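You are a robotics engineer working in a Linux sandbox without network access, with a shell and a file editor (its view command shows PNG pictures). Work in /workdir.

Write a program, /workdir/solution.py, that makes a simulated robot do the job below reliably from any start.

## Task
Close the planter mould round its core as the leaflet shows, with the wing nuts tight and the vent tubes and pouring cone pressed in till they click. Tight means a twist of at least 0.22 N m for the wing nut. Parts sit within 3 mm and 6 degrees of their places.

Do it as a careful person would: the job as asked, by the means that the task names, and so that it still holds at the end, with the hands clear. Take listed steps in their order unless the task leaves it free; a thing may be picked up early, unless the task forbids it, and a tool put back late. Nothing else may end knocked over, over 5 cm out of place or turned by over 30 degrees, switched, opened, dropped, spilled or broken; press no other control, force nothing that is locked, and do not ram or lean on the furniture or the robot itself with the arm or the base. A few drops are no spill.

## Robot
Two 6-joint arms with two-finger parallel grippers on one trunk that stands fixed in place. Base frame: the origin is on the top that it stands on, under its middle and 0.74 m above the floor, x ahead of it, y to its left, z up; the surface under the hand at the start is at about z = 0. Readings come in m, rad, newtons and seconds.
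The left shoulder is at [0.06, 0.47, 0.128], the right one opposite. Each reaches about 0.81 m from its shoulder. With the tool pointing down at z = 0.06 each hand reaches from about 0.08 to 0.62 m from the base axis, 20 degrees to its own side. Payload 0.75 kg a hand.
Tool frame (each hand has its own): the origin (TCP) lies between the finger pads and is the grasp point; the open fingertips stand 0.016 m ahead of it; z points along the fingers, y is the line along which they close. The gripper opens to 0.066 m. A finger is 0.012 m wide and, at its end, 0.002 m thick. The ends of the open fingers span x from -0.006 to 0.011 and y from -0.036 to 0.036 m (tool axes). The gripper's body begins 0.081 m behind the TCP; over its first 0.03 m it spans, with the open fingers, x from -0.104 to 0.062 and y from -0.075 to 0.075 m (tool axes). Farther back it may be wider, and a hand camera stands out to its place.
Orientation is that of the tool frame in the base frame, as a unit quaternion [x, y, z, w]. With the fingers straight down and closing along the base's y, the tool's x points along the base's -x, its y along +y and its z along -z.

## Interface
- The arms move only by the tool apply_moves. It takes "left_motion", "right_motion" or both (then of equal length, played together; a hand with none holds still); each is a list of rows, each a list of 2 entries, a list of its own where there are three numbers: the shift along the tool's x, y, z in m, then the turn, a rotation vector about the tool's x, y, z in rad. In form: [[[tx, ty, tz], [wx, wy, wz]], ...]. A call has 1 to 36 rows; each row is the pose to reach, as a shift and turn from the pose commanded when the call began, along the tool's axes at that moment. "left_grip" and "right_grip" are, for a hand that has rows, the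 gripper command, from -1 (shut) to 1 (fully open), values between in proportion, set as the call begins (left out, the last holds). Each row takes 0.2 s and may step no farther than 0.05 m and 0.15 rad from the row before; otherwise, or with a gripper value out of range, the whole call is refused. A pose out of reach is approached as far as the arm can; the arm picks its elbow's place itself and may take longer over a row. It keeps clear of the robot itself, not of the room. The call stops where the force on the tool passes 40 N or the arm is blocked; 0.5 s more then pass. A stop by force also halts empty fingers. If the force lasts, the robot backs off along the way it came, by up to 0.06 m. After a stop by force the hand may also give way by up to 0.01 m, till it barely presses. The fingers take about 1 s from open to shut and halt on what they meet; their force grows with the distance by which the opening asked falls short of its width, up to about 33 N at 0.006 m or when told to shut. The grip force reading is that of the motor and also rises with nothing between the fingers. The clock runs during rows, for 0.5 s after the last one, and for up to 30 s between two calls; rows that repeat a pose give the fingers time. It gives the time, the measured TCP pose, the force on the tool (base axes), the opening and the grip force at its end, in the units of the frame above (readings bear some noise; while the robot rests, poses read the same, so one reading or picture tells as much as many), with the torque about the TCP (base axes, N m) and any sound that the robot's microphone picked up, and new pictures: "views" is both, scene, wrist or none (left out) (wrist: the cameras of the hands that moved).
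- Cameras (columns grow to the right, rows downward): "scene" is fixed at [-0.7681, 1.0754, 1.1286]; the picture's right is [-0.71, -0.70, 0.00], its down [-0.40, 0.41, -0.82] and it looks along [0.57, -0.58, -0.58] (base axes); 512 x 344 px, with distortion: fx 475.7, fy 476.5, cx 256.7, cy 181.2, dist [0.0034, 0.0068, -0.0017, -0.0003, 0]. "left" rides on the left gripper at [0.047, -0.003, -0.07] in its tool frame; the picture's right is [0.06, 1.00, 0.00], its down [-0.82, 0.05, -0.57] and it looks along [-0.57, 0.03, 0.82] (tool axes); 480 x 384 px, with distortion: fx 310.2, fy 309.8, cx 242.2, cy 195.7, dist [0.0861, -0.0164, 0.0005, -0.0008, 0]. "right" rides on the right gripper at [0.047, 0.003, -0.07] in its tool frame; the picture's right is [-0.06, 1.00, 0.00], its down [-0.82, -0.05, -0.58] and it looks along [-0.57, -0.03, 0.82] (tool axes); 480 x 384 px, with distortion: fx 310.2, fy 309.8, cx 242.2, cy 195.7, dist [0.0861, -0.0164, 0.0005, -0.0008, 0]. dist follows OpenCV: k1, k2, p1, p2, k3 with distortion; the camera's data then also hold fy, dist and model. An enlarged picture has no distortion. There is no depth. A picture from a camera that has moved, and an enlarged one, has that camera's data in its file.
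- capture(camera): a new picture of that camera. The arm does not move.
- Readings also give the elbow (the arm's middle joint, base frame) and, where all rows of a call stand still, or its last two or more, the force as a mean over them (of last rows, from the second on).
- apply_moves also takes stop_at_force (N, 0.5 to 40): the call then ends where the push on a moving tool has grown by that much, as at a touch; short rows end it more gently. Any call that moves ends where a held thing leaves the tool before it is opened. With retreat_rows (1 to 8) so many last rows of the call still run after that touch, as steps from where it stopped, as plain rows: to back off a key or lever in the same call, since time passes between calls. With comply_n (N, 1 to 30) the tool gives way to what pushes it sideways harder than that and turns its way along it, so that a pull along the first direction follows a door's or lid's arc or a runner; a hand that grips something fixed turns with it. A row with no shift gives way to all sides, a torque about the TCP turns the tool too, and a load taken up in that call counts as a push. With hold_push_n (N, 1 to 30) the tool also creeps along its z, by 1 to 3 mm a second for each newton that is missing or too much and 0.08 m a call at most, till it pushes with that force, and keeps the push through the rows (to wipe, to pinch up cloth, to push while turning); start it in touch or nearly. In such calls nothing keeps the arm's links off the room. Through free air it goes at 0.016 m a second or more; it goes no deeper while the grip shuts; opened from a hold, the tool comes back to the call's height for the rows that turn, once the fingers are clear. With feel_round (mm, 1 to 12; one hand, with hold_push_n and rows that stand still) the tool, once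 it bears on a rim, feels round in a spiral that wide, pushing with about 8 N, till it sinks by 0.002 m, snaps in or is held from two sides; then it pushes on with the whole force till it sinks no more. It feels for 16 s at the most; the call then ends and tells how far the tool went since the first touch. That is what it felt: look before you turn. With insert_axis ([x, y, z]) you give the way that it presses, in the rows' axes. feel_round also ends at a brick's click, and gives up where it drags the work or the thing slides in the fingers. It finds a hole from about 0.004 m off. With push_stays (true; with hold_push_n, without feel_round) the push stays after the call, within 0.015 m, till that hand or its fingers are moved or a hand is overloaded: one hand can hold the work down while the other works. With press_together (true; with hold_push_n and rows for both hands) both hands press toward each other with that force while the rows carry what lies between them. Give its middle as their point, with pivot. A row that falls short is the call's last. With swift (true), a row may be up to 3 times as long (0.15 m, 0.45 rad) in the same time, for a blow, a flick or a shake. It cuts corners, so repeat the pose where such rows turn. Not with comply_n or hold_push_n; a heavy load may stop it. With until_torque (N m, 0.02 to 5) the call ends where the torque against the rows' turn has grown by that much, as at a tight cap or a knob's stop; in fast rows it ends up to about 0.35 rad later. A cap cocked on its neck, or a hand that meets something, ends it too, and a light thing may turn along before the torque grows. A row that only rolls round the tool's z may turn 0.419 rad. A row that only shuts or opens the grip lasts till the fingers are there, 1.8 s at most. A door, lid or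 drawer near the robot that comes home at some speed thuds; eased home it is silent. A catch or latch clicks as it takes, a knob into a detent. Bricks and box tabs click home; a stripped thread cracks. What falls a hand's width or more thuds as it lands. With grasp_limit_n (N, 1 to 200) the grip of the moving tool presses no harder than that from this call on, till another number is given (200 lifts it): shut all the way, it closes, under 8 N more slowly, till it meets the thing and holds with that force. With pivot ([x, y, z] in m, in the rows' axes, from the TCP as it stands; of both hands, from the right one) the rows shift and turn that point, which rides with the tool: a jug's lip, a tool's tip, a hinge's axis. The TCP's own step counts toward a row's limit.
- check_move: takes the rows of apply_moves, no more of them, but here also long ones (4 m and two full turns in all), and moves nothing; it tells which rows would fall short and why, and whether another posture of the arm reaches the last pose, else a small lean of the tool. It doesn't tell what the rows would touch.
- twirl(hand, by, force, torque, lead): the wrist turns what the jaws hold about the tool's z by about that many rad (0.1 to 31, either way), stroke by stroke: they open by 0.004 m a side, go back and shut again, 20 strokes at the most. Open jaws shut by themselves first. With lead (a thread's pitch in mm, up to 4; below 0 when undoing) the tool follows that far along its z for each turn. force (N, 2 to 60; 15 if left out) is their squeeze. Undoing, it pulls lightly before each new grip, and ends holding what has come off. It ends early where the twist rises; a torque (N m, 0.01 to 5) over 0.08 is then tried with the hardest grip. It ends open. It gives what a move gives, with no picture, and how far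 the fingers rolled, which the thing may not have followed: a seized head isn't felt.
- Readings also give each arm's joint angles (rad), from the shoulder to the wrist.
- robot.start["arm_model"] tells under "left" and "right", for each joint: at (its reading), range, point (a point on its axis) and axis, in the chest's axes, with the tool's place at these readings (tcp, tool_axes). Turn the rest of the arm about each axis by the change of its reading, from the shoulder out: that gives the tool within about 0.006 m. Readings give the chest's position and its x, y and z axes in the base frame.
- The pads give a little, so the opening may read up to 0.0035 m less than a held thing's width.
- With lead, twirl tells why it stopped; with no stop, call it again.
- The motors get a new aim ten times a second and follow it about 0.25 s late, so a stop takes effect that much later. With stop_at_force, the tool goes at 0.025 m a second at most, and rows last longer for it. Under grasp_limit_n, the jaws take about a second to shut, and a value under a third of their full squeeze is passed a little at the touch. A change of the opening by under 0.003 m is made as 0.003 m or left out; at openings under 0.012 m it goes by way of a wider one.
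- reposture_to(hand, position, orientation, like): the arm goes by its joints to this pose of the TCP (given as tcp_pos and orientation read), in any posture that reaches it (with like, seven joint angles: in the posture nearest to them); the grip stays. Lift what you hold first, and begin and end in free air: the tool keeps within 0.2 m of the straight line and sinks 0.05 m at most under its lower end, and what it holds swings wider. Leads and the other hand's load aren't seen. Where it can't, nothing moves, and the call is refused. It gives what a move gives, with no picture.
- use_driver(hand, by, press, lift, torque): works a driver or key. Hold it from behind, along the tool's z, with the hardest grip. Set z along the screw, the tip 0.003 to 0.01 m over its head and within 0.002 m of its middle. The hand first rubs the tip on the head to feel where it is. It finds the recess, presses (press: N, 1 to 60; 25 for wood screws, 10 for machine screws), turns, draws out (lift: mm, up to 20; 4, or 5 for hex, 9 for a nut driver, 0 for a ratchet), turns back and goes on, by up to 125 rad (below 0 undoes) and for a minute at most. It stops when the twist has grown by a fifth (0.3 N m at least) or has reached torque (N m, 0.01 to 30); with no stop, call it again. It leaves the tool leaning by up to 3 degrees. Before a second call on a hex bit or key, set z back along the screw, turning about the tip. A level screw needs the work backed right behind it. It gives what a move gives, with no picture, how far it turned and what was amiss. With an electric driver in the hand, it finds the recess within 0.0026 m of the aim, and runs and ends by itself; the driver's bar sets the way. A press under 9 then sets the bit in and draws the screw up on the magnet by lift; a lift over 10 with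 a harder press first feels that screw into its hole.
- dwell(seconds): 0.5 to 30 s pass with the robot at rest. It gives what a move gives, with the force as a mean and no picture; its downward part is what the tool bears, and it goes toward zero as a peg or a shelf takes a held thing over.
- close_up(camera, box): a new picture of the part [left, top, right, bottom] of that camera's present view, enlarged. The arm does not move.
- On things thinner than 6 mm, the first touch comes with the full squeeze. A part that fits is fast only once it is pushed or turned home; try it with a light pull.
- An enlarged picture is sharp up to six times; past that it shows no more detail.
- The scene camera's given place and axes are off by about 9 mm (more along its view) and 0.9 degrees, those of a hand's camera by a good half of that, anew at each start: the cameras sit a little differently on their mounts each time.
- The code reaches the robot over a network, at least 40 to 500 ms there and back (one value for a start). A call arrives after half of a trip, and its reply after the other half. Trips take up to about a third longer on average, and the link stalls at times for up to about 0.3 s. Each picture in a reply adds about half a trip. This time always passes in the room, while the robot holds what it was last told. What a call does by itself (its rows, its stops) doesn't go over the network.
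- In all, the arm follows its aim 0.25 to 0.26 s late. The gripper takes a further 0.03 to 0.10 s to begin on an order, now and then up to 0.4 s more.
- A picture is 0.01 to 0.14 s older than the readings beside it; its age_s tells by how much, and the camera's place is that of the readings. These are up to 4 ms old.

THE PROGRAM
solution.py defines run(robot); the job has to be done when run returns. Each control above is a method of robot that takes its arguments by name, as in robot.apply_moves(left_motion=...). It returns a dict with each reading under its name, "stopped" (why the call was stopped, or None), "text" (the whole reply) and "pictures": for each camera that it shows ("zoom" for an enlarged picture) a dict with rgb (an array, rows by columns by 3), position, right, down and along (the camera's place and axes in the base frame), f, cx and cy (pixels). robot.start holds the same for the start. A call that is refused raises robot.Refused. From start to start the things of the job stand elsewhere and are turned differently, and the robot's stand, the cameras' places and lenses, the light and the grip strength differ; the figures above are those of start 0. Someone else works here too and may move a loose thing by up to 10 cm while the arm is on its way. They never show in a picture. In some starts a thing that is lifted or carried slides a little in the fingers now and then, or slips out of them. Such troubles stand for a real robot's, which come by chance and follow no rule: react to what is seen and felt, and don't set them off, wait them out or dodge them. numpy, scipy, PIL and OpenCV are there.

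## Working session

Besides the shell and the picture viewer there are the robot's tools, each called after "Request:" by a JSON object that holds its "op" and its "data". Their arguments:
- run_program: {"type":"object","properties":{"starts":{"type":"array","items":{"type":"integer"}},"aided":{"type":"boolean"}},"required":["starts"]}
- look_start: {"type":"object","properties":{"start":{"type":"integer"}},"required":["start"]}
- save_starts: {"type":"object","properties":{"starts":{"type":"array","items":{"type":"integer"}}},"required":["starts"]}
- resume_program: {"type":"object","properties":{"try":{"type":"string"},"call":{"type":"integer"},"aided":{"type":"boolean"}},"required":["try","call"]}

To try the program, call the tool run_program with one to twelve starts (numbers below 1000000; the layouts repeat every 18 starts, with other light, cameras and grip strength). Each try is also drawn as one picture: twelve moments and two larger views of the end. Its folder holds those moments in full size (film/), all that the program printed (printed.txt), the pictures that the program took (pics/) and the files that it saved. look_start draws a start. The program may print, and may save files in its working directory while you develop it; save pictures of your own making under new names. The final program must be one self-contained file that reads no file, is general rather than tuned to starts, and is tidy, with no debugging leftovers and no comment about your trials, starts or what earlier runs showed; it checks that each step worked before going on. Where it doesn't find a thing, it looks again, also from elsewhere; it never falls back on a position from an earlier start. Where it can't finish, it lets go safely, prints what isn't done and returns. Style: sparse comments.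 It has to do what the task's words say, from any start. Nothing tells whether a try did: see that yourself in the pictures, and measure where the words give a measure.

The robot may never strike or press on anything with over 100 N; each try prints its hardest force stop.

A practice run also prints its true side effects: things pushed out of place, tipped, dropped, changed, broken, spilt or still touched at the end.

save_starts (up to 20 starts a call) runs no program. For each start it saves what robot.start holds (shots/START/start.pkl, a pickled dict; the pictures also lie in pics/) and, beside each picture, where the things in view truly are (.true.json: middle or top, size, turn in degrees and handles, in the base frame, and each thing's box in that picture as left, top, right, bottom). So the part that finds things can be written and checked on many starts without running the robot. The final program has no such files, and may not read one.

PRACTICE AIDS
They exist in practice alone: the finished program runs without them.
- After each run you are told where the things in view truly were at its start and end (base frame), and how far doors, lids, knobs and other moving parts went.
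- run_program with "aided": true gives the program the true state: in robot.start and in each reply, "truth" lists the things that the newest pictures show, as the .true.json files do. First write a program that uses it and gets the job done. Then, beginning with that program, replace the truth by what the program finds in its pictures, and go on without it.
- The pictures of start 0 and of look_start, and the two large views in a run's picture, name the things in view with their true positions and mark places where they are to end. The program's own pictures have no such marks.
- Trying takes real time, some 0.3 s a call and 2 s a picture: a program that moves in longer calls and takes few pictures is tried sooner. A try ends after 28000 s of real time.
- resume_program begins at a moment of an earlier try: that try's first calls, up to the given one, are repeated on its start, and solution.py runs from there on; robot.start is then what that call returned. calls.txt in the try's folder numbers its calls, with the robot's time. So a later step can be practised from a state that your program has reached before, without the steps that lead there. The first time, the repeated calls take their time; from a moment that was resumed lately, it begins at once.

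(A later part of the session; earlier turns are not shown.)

```bash
cd /workdir; cat src/f_plan.py src/g_find.py
```

```text
# ---------------------------------------------------------------- clearance and routes

def block(x0, x1, y, z0, z1):
    return prism([(x1, -y), (x1, y), (x0, y), (x0, -y)], z0, z1, BLACK)


BODY = surface(block(-41, 34, 79, -104, -78) + block(-29, 21, 79, -80, -69) + block(-45, 35, 35, -230, -104)
               + block(-111, -45, 29, -137, -88) + block(30, 66, 24, -94, -67), 0.015)
FINGER = surface(FINGERS[0], 0.008)


def hand_points(opening, load=None):
    """The hand and what it holds, in the tool's frame."""
    one = FINGER + [0, opening / 2, 0]
    return np.concatenate([one, one * [1, -1, 1], BODY] + ([] if load is None else [load]))


def placed(T, P):
    return P @ np.swapaxes(T[..., :3, :3], -1, -2) + T[..., None, :3, 3]


class Map:
    """Heights of what stands on the table, grown by several margins."""

    CELL, CORNER, SHAPE = 0.002, np.array([-0.3, -0.9]), (600, 900)
    MARGINS = np.float32([0, 2, 4, 6, 8, 12, 18, 26]) * np.float32(MM)

    def __init__(self, meshes):
        tri = np.concatenate([apply(T, m.V)[m.F[m.N @ T[2, :3] > 0.02]] for m, T in meshes])
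        tri = tri[np.argsort(tri[:, :, 2].max(1))]
        cells = np.round(16 * (tri[:, :, 1::-1] - self.CORNER[::-1]) / self.CELL).astype(np.int32)
        height = np.full(self.SHAPE, -1, np.float32)
        for corners, z in zip(cells, tri[:, :, 2].max(1).tolist()):
            cv2.fillConvexPoly(height, corners, z, cv2.LINE_8, 4)
        layers = []
        for margin in self.MARGINS:
            r = int(round(margin / self.CELL))
            layers.append(cv2.dilate(height, (np.hypot(*np.mgrid[-r:r + 1, -r:r + 1]) < r + 0.45).astype(np.uint8)))
        self.layers = np.stack(layers, -1)

    def gaps(self, P):
        """Each point's distance from the things on the table; below 0 inside them."""
        cell = np.clip(np.round((P[..., :2] - self.CORNER) / self.CELL).astype(int), 0, np.array(self.SHAPE) - 1)
        above = P[..., 2:].astype(np.float32) - self.layers[cell[..., 0], cell[..., 1]]
        return np.minimum(above, self.MARGINS).max(-1)

    def clearance(self, arm, q, points, table=0.0):
        """For each posture in q. `table` is added to the height over the table top."""
        out = []
        for chunk in np.array_split(q, len(q) // 60 + 1):
            elbow, wrist, T = arm.chain(chunk)
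            P = placed(T, points)
            forearm = wrist[:, None] + np.linspace(0, 1, 12)[:, None] * (elbow - wrist)[:, None] - 0.04 * EZ
            gap = np.minimum(self.gaps(P).min(1), self.gaps(forearm).min(1))
            out.append(np.minimum(gap, P[..., 2].min(1) + table))
        return np.concatenate(out)


def line(arm, start, end, step=0.015):
    """Postures along a straight line between two poses of the tool, without the first."""
    move = untwist(inv(start) @ end)
    n = int(max(norm(move[:3]) / step, norm(move[3:]) / 0.1)) + 1
    return arm.ik(np.array([start @ twist(move * k / n) for k in range(1, n + 1)]))


def duration(path):
    return sum(abs((b - a) * [1.5, 1.5, 1.5, 1, 1, 1]).max() for a, b in zip(path, path[1:]))


def route(arm, goal, obstacles, points):
    """Postures that lead to a goal, rising at both ends and between them as far as needed, and their clearance."""
    def raised(q, heights):
        out = [arm.ik(shift(z=h) @ arm.fk(q)) for h in heights]
        return [(0, q)] + [(h, p) for h, p in zip(heights, out) if arm.ease(p) > min(0, arm.ease(q)) - 0.005
                           and abs(p - q).max() < 1.5]

    def upright(q, h):
        return list(line(arm, arm.fk(q), shift(z=h) @ arm.fk(q), 0.04)) if h else []

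    start, chance, options = arm.q, np.random.default_rng(0), []
    ends = [raised(q, (0.03, 0.06, 0.1, 0.15, 0.22)) for q in (start, goal)]
    ample = min([0.02] + [obstacles.clearance(arm, np.array([q for _, q in end]), points).max() - MM for end in ends])
    for up, a in ends[0]:
        for down, b in ends[1]:
            half = (a + b) / 2
            detours = half - [0, 0.2, 0, 0, 0, 0] + chance.normal(size=(240 // len(ends[0]) // len(ends[1]), 6)) * 0.35
            for middle in [m for _, m in raised(half, (0.07, 0.15, 0.25))] + [half - [0, 0.4, 0, 0, 0, 0], *detours]:
                options.append((duration([start, a, middle, b, goal]), up, down, [a, middle, b]))
    best = None
    for _, up, down, via in sorted(options, key=lambda o: o[0]):
        q = np.concatenate([np.linspace(a, b, int(duration([a, b]) / 0.06) + 2) for a, b in zip(via, via[1:])])
        floor = min(0, arm.ease(via[0]), arm.ease(via[2])) - 0.1
        within = arm.ease(q).min() > floor and arm.slack(via[1]) > 0.04
        gap = obstacles.clearance(arm, q[::4], points).min() if within else -1
        if best is None or gap > best[0] + MM:
            gap = min(gap, obstacles.clearance(arm, q, points).min())
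            if best is None or gap > best[0] + MM:
                best = gap, upright(start, up) + via[1:2] + upright(goal, down)[::-1] + [goal]
            if gap > ample:
                break
    return best[1], best[0]


BACK = shift(z=-0.055)


def cheapest(options, surcharge):
    """Of (cost, ...) tuples, the one that is cheapest with its surcharge; None if none is finite."""
    best = None
    for option in sorted((o for o in options if o[0] < np.inf), key=lambda o: o[0])[:400]:
        if best and option[0] >= best[0]:
            break
        cost = option[0] + surcharge(*option[1:])
        if cost < (best[0] if best else np.inf):
            best = (cost,) + option[1:]
    return best


class Planner:
    """Chooses the arm, the grip and the end pose for bringing a part from one place to another."""

    def __init__(self, arms, kind, obstacles):
        self.arms, self.kind, self.obstacles = arms, kind, obstacles

    @staticmethod
    def strain(arm, tools):
        ease = np.min([arm.ease(arm.ik(T)) for T in tools], 0)
        return np.where(ease > 0.02, 6 * np.maximum(0, 0.3 - ease), np.inf)

    def room(self, arm, grip, pose):
        """A cost for how near the open hand comes to other things."""
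        q = arm.ik(pose @ grip.pose @ np.array([np.eye(4), BACK]))
        gap = self.obstacles.clearance(arm, q, hand_points(grip.opening), table=0.006).min()
        return max(0, 9 - gap / MM) ** 2 / 10 if gap > 0.0005 else np.inf

    def on_table(self, arm, grip, poses):
        T = poses @ grip.pose
        cost = np.where((T[..., 2, 2] < -0.55) & (abs(T[..., 2, 1]) < 0.2), 2 * (1 + T[..., 2, 2]), np.inf)
        return cost + self.strain(arm, [T, T @ BACK, shift(z=0.06) @ T]) if cost.min() < np.inf else cost

    def takes(self, pose):
        options = [(self.on_table(arm, grip, pose), arm, grip) for arm in self.arms for grip in self.kind.grips]
        options = [(c + self.room(arm, grip, pose), arm, grip) for c, arm, grip in options if c < np.inf]
        return sorted((o for o in options if o[0] < np.inf), key=lambda o: o[0])

    def end(self, arm, grip, goals, rise, near=None):
        """The cheapest of the goals for this grip, to be come at from `rise` above."""
        T = goals @ grip.pose
        costs = grip.cost + self.strain(arm, [T, shift(z=rise / 2) @ T, shift(z=rise) @ T, T @ BACK])
        if near is not None:
            costs = costs + 0.1 * abs(arm.ik(T) - near).max(1)
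        return cheapest(zip(costs, goals), lambda goal: self.room(arm, grip, goal))

    def direct(self, takes, pose, goals, rise):
        ends = {}

        def surcharge(arm, grip):
            ends[arm, grip] = self.end(arm, grip, goals, rise, arm.ik(pose @ grip.pose))
            return ends[arm, grip][0] - grip.cost if ends[arm, grip] else np.inf

        best = cheapest([(c + grip.cost, arm, grip) for c, arm, grip in takes], surcharge)
        return best and best + (ends[best[1:]][1],)

    def spots(self):
        """Poses at which the part could be put down in the open."""
        rests = {NUT: NUT.rests, TUBE: TUBE.rests[1:2]}.get(self.kind, self.kind.rests[:1])
        grid = np.mgrid[0.1:0.5:0.03, -0.42:0.45:0.03].reshape(2, -1).T
        grid = grid[self.obstacles.gaps(np.c_[grid, np.zeros(len(grid))]) > 0.025]
        poses = np.array([flat(x, y, yaw * DEG) @ rest for x, y in grid for yaw in range(0, 360, 30) for rest in rests])
        return poses[self.obstacles.gaps(placed(poses, self.kind.points[::len(self.kind.points) // 30])).min(1) > 0.025]

    def relay(self, takes, goals, rise):
        """A place on the table from which the part can be taken in a better way."""
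        spots = self.spots()
        ends = [(self.end(arm, grip, goals, rise), arm, grip) for arm in self.arms for grip in self.kind.grips
                if len(spots) and grip.cost < np.inf and self.on_table(arm, grip, spots[::37]).min() < np.inf]
        ends = sorted(((end[0], arm, grip) for end, arm, grip in ends if end), key=lambda o: o[0])
        if not (takes and ends):
            return None
        legs = sorted(((c + 2 * (grip.cost == np.inf), arm, grip) for c, arm, grip in takes), key=lambda o: o[0])[:24], ends[:24]
        first, second = (np.array([c + self.on_table(arm, grip, spots) for c, arm, grip in leg]) for leg in legs)
        first += 0.5 * norm(spots[:, :2, 3] - goals[0, :2, 3], axis=1)
        options = [(first[i, k] + second[j, k], legs[0][i][1:], legs[1][j][1:], spots[k])
                   for k, (i, j) in enumerate(zip(first.argmin(0), second.argmin(0)))]
        best = cheapest(options, lambda a, b, spot: self.room(*a, spot) + self.room(*b, spot))
        return best and (best[0], *best[1], best[3])
# ---------------------------------------------------------------- finding things

ENOUGH = 0.45       # share of a thing's edges that a picture has to bear out


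def clues(shot):
    """For each colour class, how much each pixel speaks for it; grey things show by their contrast."""
    view = shot.view
    size = max(5, int(5 * MM * view.f / shot.camera()[2, 3]) | 1)
    out = likeness(view.rgb)
    out[WHITE] *= ramp(view.rgb.min(2), 0.45, 0.62)
    contrast = cv2.morphologyEx(np.sqrt(view.rgb.mean(2)), cv2.MORPH_GRADIENT, np.ones((size, size)))
    coloured = cv2.dilate(out[[ORANGE, GREEN, BLUE]].max(0), np.ones((size + 2, size + 2)))
    out[STEEL] = ramp(contrast, 0.04, 0.14) * (1 - coloured)
    return out


def silhouette(shot, placed):
    mask = np.zeros(shot.view.size[::-1], np.uint8)
    C = inv(shot.camera())
    stage = Stage(shot.fingers() + [(m, C @ T) for m, T in placed] + [(FINGERS[0], shift(z=-1))])
    uv = shot.view.c + shot.view.f * stage.xy
    for corners in np.round(np.clip(uv, -9000, 9000)).astype(np.int32):
        cv2.fillConvexPoly(mask, corners, 1)
    return cv2.dilate(mask, np.ones((7, 7), np.uint8))


def seeing(shots, point, within=1.05):
    """The shots that show a point, the nearest to their middle first."""
    off = [abs((shot.pixels(point) / shot.view.size - [0.5, 0.45]) * 2).max() for shot in shots]
    return [shots[k] for k in np.argsort(off) if off[k] < within]


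class Search:
    """Looks for things in several pictures at once: every place on the table is tried against the colours seen
    along the rays through it, and the best places are checked by fitting the thing's edges."""

    CELL = 0.003

    def __init__(self, shots, lo=(-0.04, -0.6), hi=(0.69, 0.6)):
        self.shots, self.clues = shots, [clues(shot) for shot in shots]
        self.ground = np.mgrid[lo[0] - 0.06:hi[0] + 0.06:self.CELL, lo[1] - 0.06:hi[1] + 0.06:self.CELL]
        self.ground = self.ground.transpose(1, 2, 0)
        self.within = ((self.ground > lo) & (self.ground < hi)).all(2)

    def level(self, z):
        return np.dstack([self.ground, np.full(self.within.shape, z)])

    def layer(self, maps, z):
        total, P = 0, self.level(z)
        for shot, picture in zip(self.shots, maps):
            uv = np.clip(shot.pixels(P), -9, 9000).astype(np.float32)
            total = total + cv2.remap(picture, uv, None, cv2.INTER_LINEAR)
        return total[..., 0] / np.maximum(total[..., 1], 1)

    def votes(self, kind, rest, maps):
        """Yaws and, for each, how well the thing would explain the colours at every place."""
        P = apply(rest, kind.marks)
        levels = np.linspace(P[:, 2].max(), P[:, 2].min(), min(5, int(np.ptp(P[:, 2]) / 0.012) + 1), endpoint=False)
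        if np.ptp(P[:, 2]) < 0.025:
            slices = [(self.layer(maps, np.percentile(P[:, 2], 75)), P)]
        else:
            slices = [(self.layer(maps, z), P[abs(P[:, 2] - z) < 0.0065]) for z in levels]
        yaws = np.arange(0, 360 / (kind.order or 360) if abs(rest[2, 2]) > 0.99 else 360, 15) * DEG
        if kind is LEAFLET:
            yaws = np.arange(-12, 13, 6) * DEG
        half = int(norm(P[:, :2], axis=1).max() / self.CELL) + 6
        scores = np.zeros((len(yaws),) + self.within.shape, np.float32)
        for score, yaw in zip(scores, yaws):
            for layer, points in slices:
                inside = np.zeros((2 * half + 1,) * 2, np.float32)
                i, j = np.round(apply(turn(z=yaw), points)[:, :2] / self.CELL).astype(int).T + half
                inside[i, j] = 1
                halo = cv2.dilate(inside, np.ones((9, 9))) - cv2.dilate(inside, np.ones((5, 5)))
                score += cv2.filter2D(layer, -1, inside / inside.sum() - 0.7 * halo / halo.sum()) / len(slices)
        return yaws, scores

    def best_views(self, kind, pose, free):
        """The shots that show most of a thing, the best first."""
        P, worth = apply(pose, kind.points[::len(kind.points) // 40 + 1]), []
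        for shot, mask in zip(self.shots, free):
            uv = shot.pixels(P)
            u, v = uv[shot.view.inside(uv, 3)].astype(int).T
            worth.append((mask[v, u].sum() / len(P)) ** 2 * shot.view.f / norm(P[0] - shot.camera()[:3, 3]))
        return [self.shots[k] for k in np.argsort(worth)[::-1] if worth[k] > 0.4 * max(worth)]

    @staticmethod
    def fit(kind, guess, shot, known, error, count):
        centre = apply(guess, kind.centre)
        near = [(m, T) for m, T in known if norm(apply(T, m.V.mean(0)) - centre) < 0.2]
        axes, sway = flat(*centre[:2], heading(guess[:, 2]), centre[2]), (0.3, 0.3) if guess[2, 2] > 0.9 else (8, 2)
        return Fit(kind.mesh, guess, [shot], axes, (8, 8, 1, *sway, 15), error, near, count)

    def check(self, kind, guesses, views, known):
        """The guess that fits best, each picture for itself since they agree only to some millimetres."""
        error, options = 0.002 + 0.03 * max(kind.size), []
        rough = sorted((self.fit(kind, g, views[0], known, error, 50) for g in guesses), key=lambda f: -f.support)
        for first in rough:
            if len(options) < 3 and all(kind.differ(first.pose, o.pose) > 0.003 for o in options):
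                fits = [self.fit(kind, first.pose, shot, known, error, 120) for shot in views[:3]]
                best = max(fits, key=lambda f: f.support * f.seen ** 0.3)
                best.support = (2 * best.support + np.mean([f.support for f in fits])) / 3
                options.append(best)
        return max(options, key=lambda f: f.support)

    def find(self, kind, count, known, tries=3):
        """Fits for up to `count` things besides the known ones, and the failed candidates, the best first."""
        holders = [(m, T) for m, T in known if kind in (CLIP, TUBE) and (m.C == WOOD).all()]
        solid = [(m, T) for m, T in known if not holders or (m.C != WOOD).any()]
        free = [np.float32(1 - silhouette(shot, solid)) for shot in self.shots]
        maps = [np.dstack([clue[kind.clue].max(0) * mask, mask]) for clue, mask in zip(self.clues, free)]
        ballots = [self.votes(kind, rest, maps) for rest in kind.rests]
        sockets = Map(holders + STAND).gaps(self.level(0)) < 0
        for rest, (_, scores) in zip(kind.rests, ballots):
            scores *= sockets == (apply(rest, kind.mesh.V)[:, 2].min() > MM)
        found, vacant = [], self.within & (Map(solid + STAND).gaps(self.level(0)) > 0.003)
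        best = np.max([scores.max(0) for _, scores in ballots], 0)
        for _ in range(count + tries):
            vote, peak = (best * vacant).max(), self.ground.reshape(-1, 2)[(best * vacant).argmax()]
            good = [f for f in found if f.support > ENOUGH]
            if vote < 0.1 or len(good) >= count and vote < 0.7 * min(f.vote for f in good[:count]):
                break
            near = vacant & (norm(self.ground - peak, axis=2) < 0.006 + 0.2 * max(kind.size))
            vacant &= norm(self.ground - peak, axis=2) > 0.004 + 0.5 * np.sort(kind.size)[1]
            guesses = [(s[near].max(), flat(*self.ground[near][s[near].argmax()], yaw) @ rest)
                       for rest, (yaws, scores) in zip(kind.rests, ballots) for yaw, s in zip(yaws, scores)]
            guesses = [g for v, g in sorted(guesses, key=lambda o: -o[0])[:24] if v > 0.8 * vote - 0.05]
            views = self.best_views(kind, guesses[0], free)
            if not views:
                continue
            fit = self.check(kind, guesses, views, known + [(kind.mesh, f.pose) for f in good])
            fit.vote, fit.centre = vote, apply(fit.pose, kind.centre)
            twins = [f for f in found if norm(f.centre - fit.centre) < 0.004 + 0.6 * min(kind.size)]
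            if all(fit.support > f.support for f in twins):
                found = sorted([f for f in found if f not in twins] + [fit], key=lambda f: -f.support)
            if fit.support > ENOUGH:
                vacant &= Map([(kind.mesh, fit.pose)]).gaps(self.level(0)) > 0.003
        return found
```

```bash
cd /workdir; cat src/h_hands.py src/i_start.py
```

```text
# ---------------------------------------------------------------- moving about and looking

class Trouble(Exception):
    pass


class Thing:
    """seat: its place in the plate's frame once it has been put there; done: checked, and made fast if need be."""

    def __init__(self, kind, pose):
        self.kind, self.pose, self.seat, self.done = kind, pose, None, False

    def centre(self):
        return apply(self.pose, self.kind.centre)

    def points(self):
        return apply(self.pose, self.kind.points)


CAMERA_DOWN = turn(z=-QUARTER_TURN) @ turn(x=np.pi)


class Hands:
    """Both arms and what is known of the things on the table."""

    def __init__(self, robot):
        self.robot = robot
        self.arms = [Arm(robot, "left"), Arm(robot, "right")]
        self.things, self.fixtures, self.leaflet = [], [], []
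        self.plate, self.last_seen = None, {}

    def meshes(self, without=()):
        held = [arm.held for arm in self.arms]
        return [(t.kind.mesh, t.pose) for t in self.things if t not in without and t not in held]

    def map(self, without=()):
        return Map(self.meshes(without) + STAND + BEYOND + self.fixtures)

    def outline(self, arm, opening=None):
        load = arm.held and apply(arm.hold, arm.held.kind.points)
        return hand_points(max(arm.gap, opening or 0), load)

    def check_hold(self, arm):
        if arm.held and arm.gap < arm.grip.width - 0.005:
            thing, arm.held = arm.held, None
            thing.pose = arm.tool @ arm.hold
            self.miss(thing)

    def miss(self, thing):
        self.things.remove(thing)
        self.last_seen[thing.kind] = thing.centre() * [1, 1, 0]
        raise Trouble("a %s went missing" % thing.kind.name)

    def park(self, arm):
        q = np.array([np.sign(arm.shoulder[1]) * 0.25, -0.5, 1.9, 0, 1.5, 0])
        if abs(arm.q - q).max() > 0.2:
            self.go(arm, q)

    def go(self, arm, q, opening=None):
        arm.sync()
        path, gap = route(arm, q, self.map(), self.outline(arm, opening))
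        self.note("go", arm.side, q, gap, len(path))
        if gap < 0:
            raise Trouble("no clear way for the %s arm" % arm.side)
        arrived = arm.follow(path, opening=opening)
        self.check_hold(arm)
        if not arrived or abs(arm.q - q).max() > 0.12:
            raise Trouble("the %s arm was stopped on its way" % arm.side)

    def travel(self, arm, T, opening=None):
        for other in self.arms:
            if other is not arm:
                self.park(other)
        self.go(arm, arm.ik(T), opening)

    def straight(self, arm, T, step=0.02, **args):
        arm.follow(line(arm, arm.tool, T), step=step, **args)
        self.check_hold(arm)

    def shoot(self, arm, points=None, margin=0.006):
        """A picture, enlarged to the given points."""
        pic = self.robot.start["pictures"][arm.side]
        size = np.array(pic["rgb"].shape[1::-1])
        middle, half = size / 2, size / 2
        if points is not None:
            P = apply(inv(arm.tool @ arm.mount), points)
            z = np.maximum(P[:, 2:], 0.03)
            uv = P[:, :2] / z * pic["f"] * 1.02 + [pic["cx"], pic["cy"]]
            grow = margin * pic["f"] / z
            lo, hi = np.clip((uv - grow).min(0), 0, size), np.clip((uv + grow).max(0), 0, size)
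            half = size / 2 * np.clip(((hi - lo) / size).max(), 0.2, 1)
            middle = np.clip((lo + hi) / 2, half, size - half)
        window = [int(round(v)) for v in np.r_[middle - half, middle + half]]
        return Shot(arm, self.robot.close_up(camera=arm.side, box=window)["pictures"]["zoom"])

    def gaze(self, arm, point, distance, yaw, pitch=0.0, roll=0.0):
        """Tool pose from which the camera looks at a point; yaw counts from the line from the shoulder."""
        bearing = heading(point - arm.shoulder) + yaw
        camera = frame(point) @ turn(z=bearing) @ turn(y=-pitch) @ turn(x=roll) @ shift(z=distance)
        return camera @ turn(z=np.pi) @ CAMERA_DOWN @ inv(arm.mount)

    def usable(self, arm, poses, obstacles, margin=0.02):
        """The postures for those of the poses that are within reach and clear."""
        q = arm.ik(np.array(poses))
        q = q[arm.ease(q) > 0.03]
        return q[obstacles.clearance(arm, q, self.outline(arm)) > margin] if len(q) else q

    def tour(self, arm, postures):
        """Goes to each of the postures, the nearest first."""
        postures = list(postures)
        while postures:
            q = postures.pop(np.argmin([duration([arm.q, q]) for q in postures]))
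            self.travel(arm, arm.fk(q), OPEN)
            yield

    def survey(self, places, distance, count, earlier=()):
        """Pictures that, with earlier ones, show the places on the table as often as can be."""
        def shows(camera):
            P = apply(inv(camera), places)
            u, v = abs(P[:, 0] / P[:, 2]), P[:, 1] / P[:, 2]
            return ((u < 0.68) & (abs(v) < 0.53) & ((v < -0.28) | (u < 0.35 + 0.3 * v))) / norm(P, axis=1)

        obstacles, options = self.map(), []
        for arm in self.arms:
            poses = [self.gaze(arm, p, distance, yaw * DEG, lean * DEG) for p in places[::len(places) // 50 + 1]
                     for yaw in range(0, 360, 45) for lean in (0, 15, 35)]
            options += [(arm, q) for q in self.usable(arm, poses, obstacles)]
        worth = np.array([shows(arm.fk(q) @ arm.mount) for arm, q in options])
        want = 0.2 ** sum((shows(shot.camera()) > 0 for shot in earlier), np.zeros(len(places)))
        chosen, shots = [], []
        for _ in range(count if options else 0):
            k = np.argmax(worth @ want)
            chosen.append(options[k])
            want *= 1 - 0.8 * (worth[k] > 0)
        for arm in self.arms:
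            shots += [self.shoot(arm) for _ in self.tour(arm, [q for a, q in chosen if a is arm])]
        return shots

    def varied_views(self, arm, point, count):
        poses = [self.gaze(arm, point, 0.28, yaw * DEG, pitch * DEG, roll * DEG)
                 for yaw in range(-165, 180, 30) for pitch in (0, 20, 40) for roll in (-20, 0, 20)]
        q = self.usable(arm, poses, self.map())
        chosen = [q[norm(q - arm.q, axis=1).argmin()]]
        while len(chosen) < count:
            chosen.append(q[norm((q[:, None] - chosen) * [2, 2, 2, 1, 1.5, 0.5], axis=2).min(1).argmax()])
        return chosen

    def around(self, thing, arm=None):
        """What may hide a thing."""
        near = [t for t in self.things if norm(t.centre() - thing.centre()) > 0.25]
        out = self.meshes(near + [thing])
        if arm is not None and arm.held not in (None, thing):
            out.append((arm.held.kind.mesh, arm.tool @ arm.hold))
        return out

    def note(self, *what):
        pass
# ---------------------------------------------------------------- getting to know the table

def places(lo, hi):
    grid = np.mgrid[lo[0]:hi[0]:0.03, lo[1]:hi[1]:0.03].reshape(2, -1).T
    grid = np.c_[grid, np.full(len(grid), 0.03)]
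    return grid[Map(STAND).gaps(grid) > 0]


TABLE = (0.0, -0.58), (0.66, 0.63)


def cover(height):
    """What the arms keep above until they know what stands on the table."""
    return [(prism(box(500, 800), 0, height, ANY), shift(0.3))]


def nearest_turn(pose, like, order):
    """The pose that looks the same and is nearest to another."""
    step = 2 * np.pi / (order or 1000)
    return pose @ turn(z=step * np.round(heading((inv(pose) @ like)[:, 0]) / step))


def levelled(kind, pose):
    """A lying wing nut rolls on its hub until a wing touches the table; this is its pose with the wings level."""
    if kind is NUT and abs(pose[2, 2]) < 0.3:
        return pose @ turn(z=wrap(np.arctan2(-pose[2, 0], pose[2, 1]), np.pi))
    return pose


class Bench(Hands):
    def calibrate_fingers(self, cal, arm):
        poses = [self.gaze(arm, np.array([0.3, arm.shoulder[1] / 2, 0]), 0.42, yaw * DEG, 15 * DEG)
                 for yaw in range(0, 360, 30)]
        q = self.usable(arm, poses, self.map())
        self.travel(arm, arm.fk(min(q, key=lambda p: duration([arm.q, p]))), OPEN)
        arm.gain = table_gain(self.robot.capture(camera=arm.side)["pictures"][arm.side]["rgb"])
        shots = [self.shoot(arm)]
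        for opening in (0.04, 0.018):
            arm.set_fingers(opening)
            shots.append(self.shoot(arm))
        cal.add_fingers(shots, (8 * MM, 3 * MM, 1 * MM, 0.4 * MM))
        return shots

    def landmark(self, thing, shot, guess, error):
        spread = np.array([1, 1, 1, 0.25, 0.25, 0.25]) * error / MM
        return Fit(thing.kind.mesh, guess, [shot], frame(thing.centre()), spread, error, self.around(thing))

    def calibrate_on_plate(self, cal, shot):
        plate, centre = self.plate, self.plate.pose[:2, 3]
        guesses = [plate.pose]
        if sum(s.arm is shot.arm for s, t in cal.sightings if t) < 3:
            found = Search([shot], centre - 0.15, centre + 0.15).find(PLATE, 1, [], 0)
            guesses += [nearest_turn(f.pose, plate.pose, 4) for f in found]
        fit = max((self.landmark(plate, shot, guess, 12 * MM) for guess in guesses), key=lambda f: f.quality)
        fit = self.landmark(plate, shot, fit.pose, 6 * MM)
        self.note("cal", shot, fit, cal)
        if fit.quality > 0.6:
            cal.add(shot, plate, fit)
            cal.solve()

    def calibrate_on_all(self, cal, shots, error):
        for thing in self.things:
            for shot in seeing(shots, thing.centre(), 0.9):
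                fit = self.landmark(thing, shot, thing.pose, error)
                cal.sightings.pop((shot, thing), None)
                if fit.quality > 0.6 and fit.seen > 60:
                    cal.add(shot, thing, fit)
        cal.solve()
        self.note("calibrated", cal)

    def first_sight(self, kind, shots):
        """The thing's pose in the first picture that shows it well; the cameras do not agree yet."""
        for shot in shots:
            for fit in Search([shot]).find(kind, 1, [], 0):
                self.note("first", kind, fit)
                if fit.quality > 0.6:
                    return fit.pose
        raise Trouble("the %s was not found" % kind.name)

    def missing(self, kind):
        return kind.count - sum(t.kind is kind for t in self.things)

    def add_found(self, kind, search, enough=ENOUGH):
        count = self.missing(kind)
        fits = search.find(kind, count, self.meshes() + STAND + self.leaflet, 4) if count else []
        self.note("found", kind, fits)
        self.things += [Thing(kind, fit.pose) for fit in fits[:count] if fit.support > enough]

    def take_stock(self, kinds, shots):
        """Finds all things of these kinds, and takes more pictures for as long as some are missing."""
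        for attempt in range(3):
            if attempt:
                shots += self.survey(places(*TABLE), 0.38, 4, shots)
            search = Search(shots)
            for kind in kinds:
                if kind is CLIP:
                    self.clips_in_sockets(shots)
                self.add_found(kind, search, ENOUGH - 0.05 * attempt)
            if not any(self.missing(kind) for kind in kinds):
                break

    def clips_in_sockets(self, shots):
        for holder in [t for t in self.things if t.kind is CLIP_BLOCK]:
            sockets = apply(holder.pose, np.outer([-78, -26, 26, 78], EX) * MM)[:, :2]
            search = Search(shots, sockets.min(0) - 0.01, sockets.max(0) + 0.01)
            search.within &= norm(search.ground[:, :, None] - sockets, axis=3).min(2) < 0.009
            self.add_found(CLIP, search, 0.3)

    def look_for(self, kind):
        """Looks where a thing was last seen, then all over the table."""
        if kind in self.last_seen:
            centre = self.last_seen.pop(kind)[:2]
            shots = self.survey(places(centre - 0.13, centre + 0.13), 0.32, 3)
            self.add_found(kind, Search(shots, centre - 0.2, centre + 0.2), 0.52)
        if self.missing(kind):
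            self.take_stock([kind], self.survey(places(*TABLE), 0.42, 10))

    def get_ready(self):
        cal = Calibration(self.arms)
        self.fixtures = cover(130)
        for arm in self.arms:
            self.park(arm)
        scene = Shot(None, self.robot.capture(camera="scene")["pictures"]["scene"])
        self.fixtures = cover(260)
        hands = [shot for arm in self.arms[::-1] for shot in self.calibrate_fingers(cal, arm)]
        shots = self.survey(places(*TABLE), 0.42, 10)
        plate, leaflet = (self.first_sight(kind, [scene] + shots) for kind in (PLATE, LEAFLET))
        self.plate = Thing(PLATE, plate)
        self.things = [self.plate]
        self.fixtures = cover(130) + [(LEAFLET.mesh, shift(-0.02, y) @ leaflet) for y in (-0.02, 0.02)]
        close = []
        for arm in self.arms[::-1]:
            for _ in self.tour(arm, self.varied_views(arm, apply(self.plate.pose, [0, 0, 0.04]), 5)):
                close.append(self.shoot(arm, self.plate.points(), 0.015))
                self.calibrate_on_plate(cal, close[-1])
        cal.add_fingers(hands, [0.6 * MM])
        self.calibrate_on_all(cal, shots + close, 6 * MM)
        guess = frame(self.plate.pose[:3, 3] - plate[:3, 3]) @ leaflet
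        self.leaflet = [(LEAFLET.mesh, shift(x, y) @ guess) for x in (-0.012, 0) for y in (-0.02, 0.02)]
        self.take_stock([LID, QUARTER, CORE], shots)
        for error in (8 * MM, 4 * MM):
            self.calibrate_on_all(cal, shots + close, error)
        self.take_stock([VENT_BLOCK, CLIP_BLOCK, CLIP, TUBE, CONE, NUT], shots)
        self.fixtures = self.leaflet
        self.note("stock", shots)
```

```bash
cd /workdir; cat src/j_carry.py
```

```text
# ---------------------------------------------------------------- picking and carrying

class Porter(Bench):
    def seated(self, kind=None):
        return [t for t in self.things if t.seat is not None and kind in (None, t.kind)]

    def see_mould(self, shot, part):
        """The plate's pose as this picture has it; `part` may hide some of the mould and is not counted to it."""
        plate, mesh = self.plate, PLATE.mesh
        for thing in self.seated():
            if thing is not part:
                mesh = mesh + thing.kind.mesh.moved(thing.seat)
        for error in (2.5 * MM, 8 * MM):
            spread = np.array([0.6, 0.6, 0.4, 0.12, 0.12, 0.15]) * error / MM
            fit = Fit(mesh, plate.pose, [shot], frame(plate.centre()), spread, error, [(part.kind.mesh, part.pose)], 300)
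            self.note("mould", fit, shot)
            if fit.seen < 60:
                return plate.pose
            if fit.support > 0.35:
                break
        else:
            raise Trouble("the mould was not where it had been")
        change = untwist(inv(plate.pose) @ fit.pose) * [1, 1, 0, 0, 0, 1]
        plate.pose = plate.pose @ twist(change * (0.3 if error < 3 * MM else 1))
        for thing in self.seated():
            if thing is not part:
                thing.pose = plate.pose @ thing.seat
        return fit.pose

    def examine(self, arm, thing):
        """Looks at a part on the mould and returns the plate's pose in the same picture."""
        shot, before = self.shoot(arm, thing.points(), 0.035), inv(self.plate.pose) @ thing.pose
        plate = self.see_mould(shot, thing)
        guess = plate @ before
        around = [(m, plate @ inv(self.plate.pose) @ T) for m, T in self.around(thing)]
        tilt = 1 if thing.kind in (CORE, QUARTER, LID) else 4
        fits = [Fit(thing.kind.mesh, guess, [shot], guess, k * np.array([1, 1, 2.5, tilt, tilt, 5]), k * 2 * MM, around)
                for k in (1, 3)]
        if thing.kind is NUT and max(f.support for f in fits) < 0.45:
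            fits += [Fit(NUT.mesh, guess @ turn(z=yaw * DEG), [shot], guess, (2, 2, 5, 4, 4, 20), 4 * MM, around)
                     for yaw in range(20, 180, 20)]
        fit = max(fits, key=lambda f: f.support + 0.05 * (f is fits[0]))
        self.note("examine", thing, fits, shot, plate)
        if fit.support < 0.3:
            self.miss(thing)
        thing.pose = fit.pose
        return plate

    def locate(self, arm, thing):
        """Looks closely at a part that is about to be taken, and at what stands next to it."""
        if thing.points()[:, 2].min() > 0.015:
            self.examine(arm, thing)
            return
        kind, shot, centre, around = thing.kind, self.shoot(arm), thing.centre()[:2], self.around(thing)
        search = Search([shot], centre - 0.025, centre + 0.025)
        fits = search.find(kind, 1, around, 1) + [search.fit(kind, thing.pose, shot, around, error, 120)
                                                  for error in (3 * MM, 8 * MM)]
        if kind is NUT:
            fits += [search.fit(kind, levelled(kind, pose) @ turn(z=roll * DEG), shot, around, 5 * MM, 120)
                     for pose in (fits[0].pose, thing.pose) for roll in (-20, 20)]
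        best = max(fits, key=lambda f: f.support * f.seen ** 0.2)
        self.note("locate", thing, fits, best, shot)
        if best.support < ENOUGH - 0.05:
            self.miss(thing)
        thing.pose = nearest_turn(search.fit(kind, best.pose, shot, around, 1.5 * MM, 240).pose, thing.pose, kind.order)
        for other in self.things:
            if other.seat is None and other not in (thing, self.plate):
                if norm(other.points() - thing.centre(), axis=1).min() < 0.07:
                    fit = search.fit(other.kind, other.pose, shot, self.around(other), 6 * MM, 120)
                    if fit.support > 0.55 and fit.seen > 50:
                        other.pose = fit.pose

    def level_wings(self, arm, nut, T):
        """Lowers a fingertip on each wing of a lying nut."""
        nut.pose = levelled(NUT, nut.pose)
        corner = min(([x, 0, TIP] for x in (-2.5 * MM, 7.5 * MM)), key=lambda p: apply(T, p)[2])
        T = frame(apply(nut.pose, 0.014 * EZ) - apply(T, corner)) @ T
        self.straight(arm, shift(z=0.014) @ T, opening=0.027)
        arm.settle(shift(z=0.014) @ T, corner, 1.5 * MM, 2 * MM, 1.5 * DEG, 2)
        self.straight(arm, shift(z=-0.001) @ T, 0.003, touching=True)
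        self.straight(arm, shift(z=0.014) @ T, 0.004)

    def grasp(self, thing, arm, grip):
        """False if the thing turns out to lie otherwise than the grip was chosen for."""
        before = levelled(thing.kind, thing.pose) @ grip.pose
        self.travel(arm, before @ BACK, grip.opening)
        self.locate(arm, thing)
        planner, pose = Planner(self.arms, thing.kind, self.map([thing])), levelled(thing.kind, thing.pose)
        T = pose @ grip.pose
        if (norm(untwist(inv(before) @ T) / np.repeat([0.025, 0.25], 3)) > 1
                or planner.on_table(arm, grip, pose) + planner.room(arm, grip, pose) == np.inf):
            return False
        if grip.cost < np.inf and angle(pose[:3, 0], thing.pose[:3, 0]) > 8 * DEG:
            self.level_wings(arm, thing, T)
            return False
        above = T @ shift(z=-0.035)
        arm.follow(np.r_[line(arm, arm.tool, above), line(arm, above, T)], step=0.015)
        if norm(arm.error(T)[:3]) > 0.007:
            raise Trouble("the fingers did not get round a %s" % thing.kind.name)
        arm.settle(T, grip.point, 1.5 * MM, 2 * MM, 1.5 * DEG, 3)
        arm.grasp = arm.hold = inv(grip.pose @ twist(untwist(inv(T) @ arm.tool) * [1, 0, 1, 0, 1, 0]))
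        self.note("at", U(inv(T) @ arm.tool))
        arm.set_fingers(0)
        self.note("gap", arm.gap, arm.squeeze)
        if not -0.0045 < arm.gap - grip.width < 0.002:
            arm.set_fingers(grip.opening)
            raise Trouble("the fingers did not close on a %s" % thing.kind.name)
        arm.held, arm.grip = thing, grip
        return True

    def in_hand(self, arm, shot):
        """Updates how the part sits in the fingers. It is trusted to sit as it was taken unless it shows otherwise."""
        thing, tool = arm.held, shot.tool()
        firm, slid = (Fit(thing.kind.mesh, tool @ arm.grasp, [shot], tool, spread, error, self.around(thing))
                      for spread, error in (((1, 0.6, 1, 1, 1.5, 1), 2 * MM), ((6, 1, 6, 3, 12, 3), 6 * MM)))
        self.note("held", arm, firm, slid, shot)
        if slid.support > firm.support + 0.1:
            arm.grasp, firm = inv(tool) @ slid.pose, slid
        arm.hold, thing.pose = inv(tool) @ firm.pose, firm.pose

    def let_go(self, arm, pose):
        thing, arm.held = arm.held, None
        thing.pose = pose
        arm.set_fingers(arm.grip.opening)
        self.straight(arm, arm.tool @ BACK)

    def set_down(self, arm, pose):
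        self.travel(arm, shift(z=0.015) @ pose @ inv(arm.hold))
        if arm.grip.cost < np.inf:
            self.in_hand(arm, self.shoot(arm, apply(arm.tool @ arm.hold, arm.held.kind.points), 0.02))
        T = pose @ inv(arm.hold)
        self.straight(arm, shift(z=0.004) @ T, 0.008)
        self.straight(arm, shift(z=-0.002) @ T, 0.004, touching=True)
        self.let_go(arm, pose)

    def plan(self, kind, goals, rise, may_relay):
        """The part to take next, the arm and grip for it, and the goal or else a spot on the table to bring it to."""
        options = []
        for thing in self.things:
            if thing.kind is kind and thing.seat is None:
                planner = Planner(self.arms, kind, self.map([thing]))
                pose = levelled(kind, thing.pose)
                takes = planner.takes(pose)
                options.append((planner.direct(takes, pose, goals, rise) or (np.inf,), thing, planner, takes))
        options.sort(key=lambda o: (o[0][0], o[3][0][0] if o[3] else np.inf))
        self.note("plans", [round(o[0][0], 1) for o in options], [len(o[3]) for o in options])
        if not options:
            raise Trouble("a %s was not found" % kind.name)
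        direct, thing, planner, takes = options[0]
        if direct[0] > (4 if may_relay else 12):
            relay = planner.relay(takes, goals, rise)
            self.note("relay", relay and (round(relay[0], 1), relay[1].side, U(relay[3])))
            if relay and relay[0] + 3 < direct[0]:
                return thing, relay[1], relay[2], None, relay[3]
        if direct[0] == np.inf:
            raise Trouble("no way was found to take a %s" % kind.name)
        return thing, direct[1], direct[2], direct[3], None

    def fetch(self, kind, seats, rise):
        """Picks up a part in a way that suits one of the seats; returns the arm and that seat."""
        relays = 0
        for _ in range(9):
            if self.missing(kind):
                self.look_for(kind)
            plate = self.plate.pose
            thing, arm, grip, goal, spot = self.plan(kind, plate @ np.array(seats), rise, relays < 2)
            self.note("take", kind.name, arm.side, np.round(thing.centre(), 3), np.round(grip.pose[:3, 2], 2), grip.cost)
            if self.grasp(thing, arm, grip):
                self.straight(arm, shift(z=0.03 if thing.points()[:, 2].min() < 0.015 else rise) @ arm.tool)
                if spot is None:
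                    return arm, inv(plate) @ goal
                self.set_down(arm, spot)
                relays += 1
        raise Trouble("a %s could not be picked up" % kind.name)

    def put_aside(self, arm):
        thing = arm.held
        planner = Planner(self.arms, thing.kind, self.map())
        spots = planner.spots()
        costs = planner.on_table(arm, arm.grip, spots) + norm(spots[:, :2, 3] - arm.tool[:2, 3], axis=1)
        best = cheapest(zip(costs, spots), lambda spot: planner.room(arm, arm.grip, spot))
        if not best:
            raise Trouble("there is no room to put a %s down" % thing.kind.name)
        self.set_down(arm, best[1])

    def recover(self):
        """Gets the hands up and empty."""
        for arm in self.arms:
            try:
                self.check_hold(arm)
                if self.map().clearance(arm, arm.q[None], self.outline(arm))[0] < 0.02:
                    self.straight(arm, shift(z=0.05) @ arm.tool if arm.held else arm.tool @ BACK)
                if arm.held:
                    self.put_aside(arm)
            except Trouble as trouble:
                self.note("trouble in recover", trouble)
```

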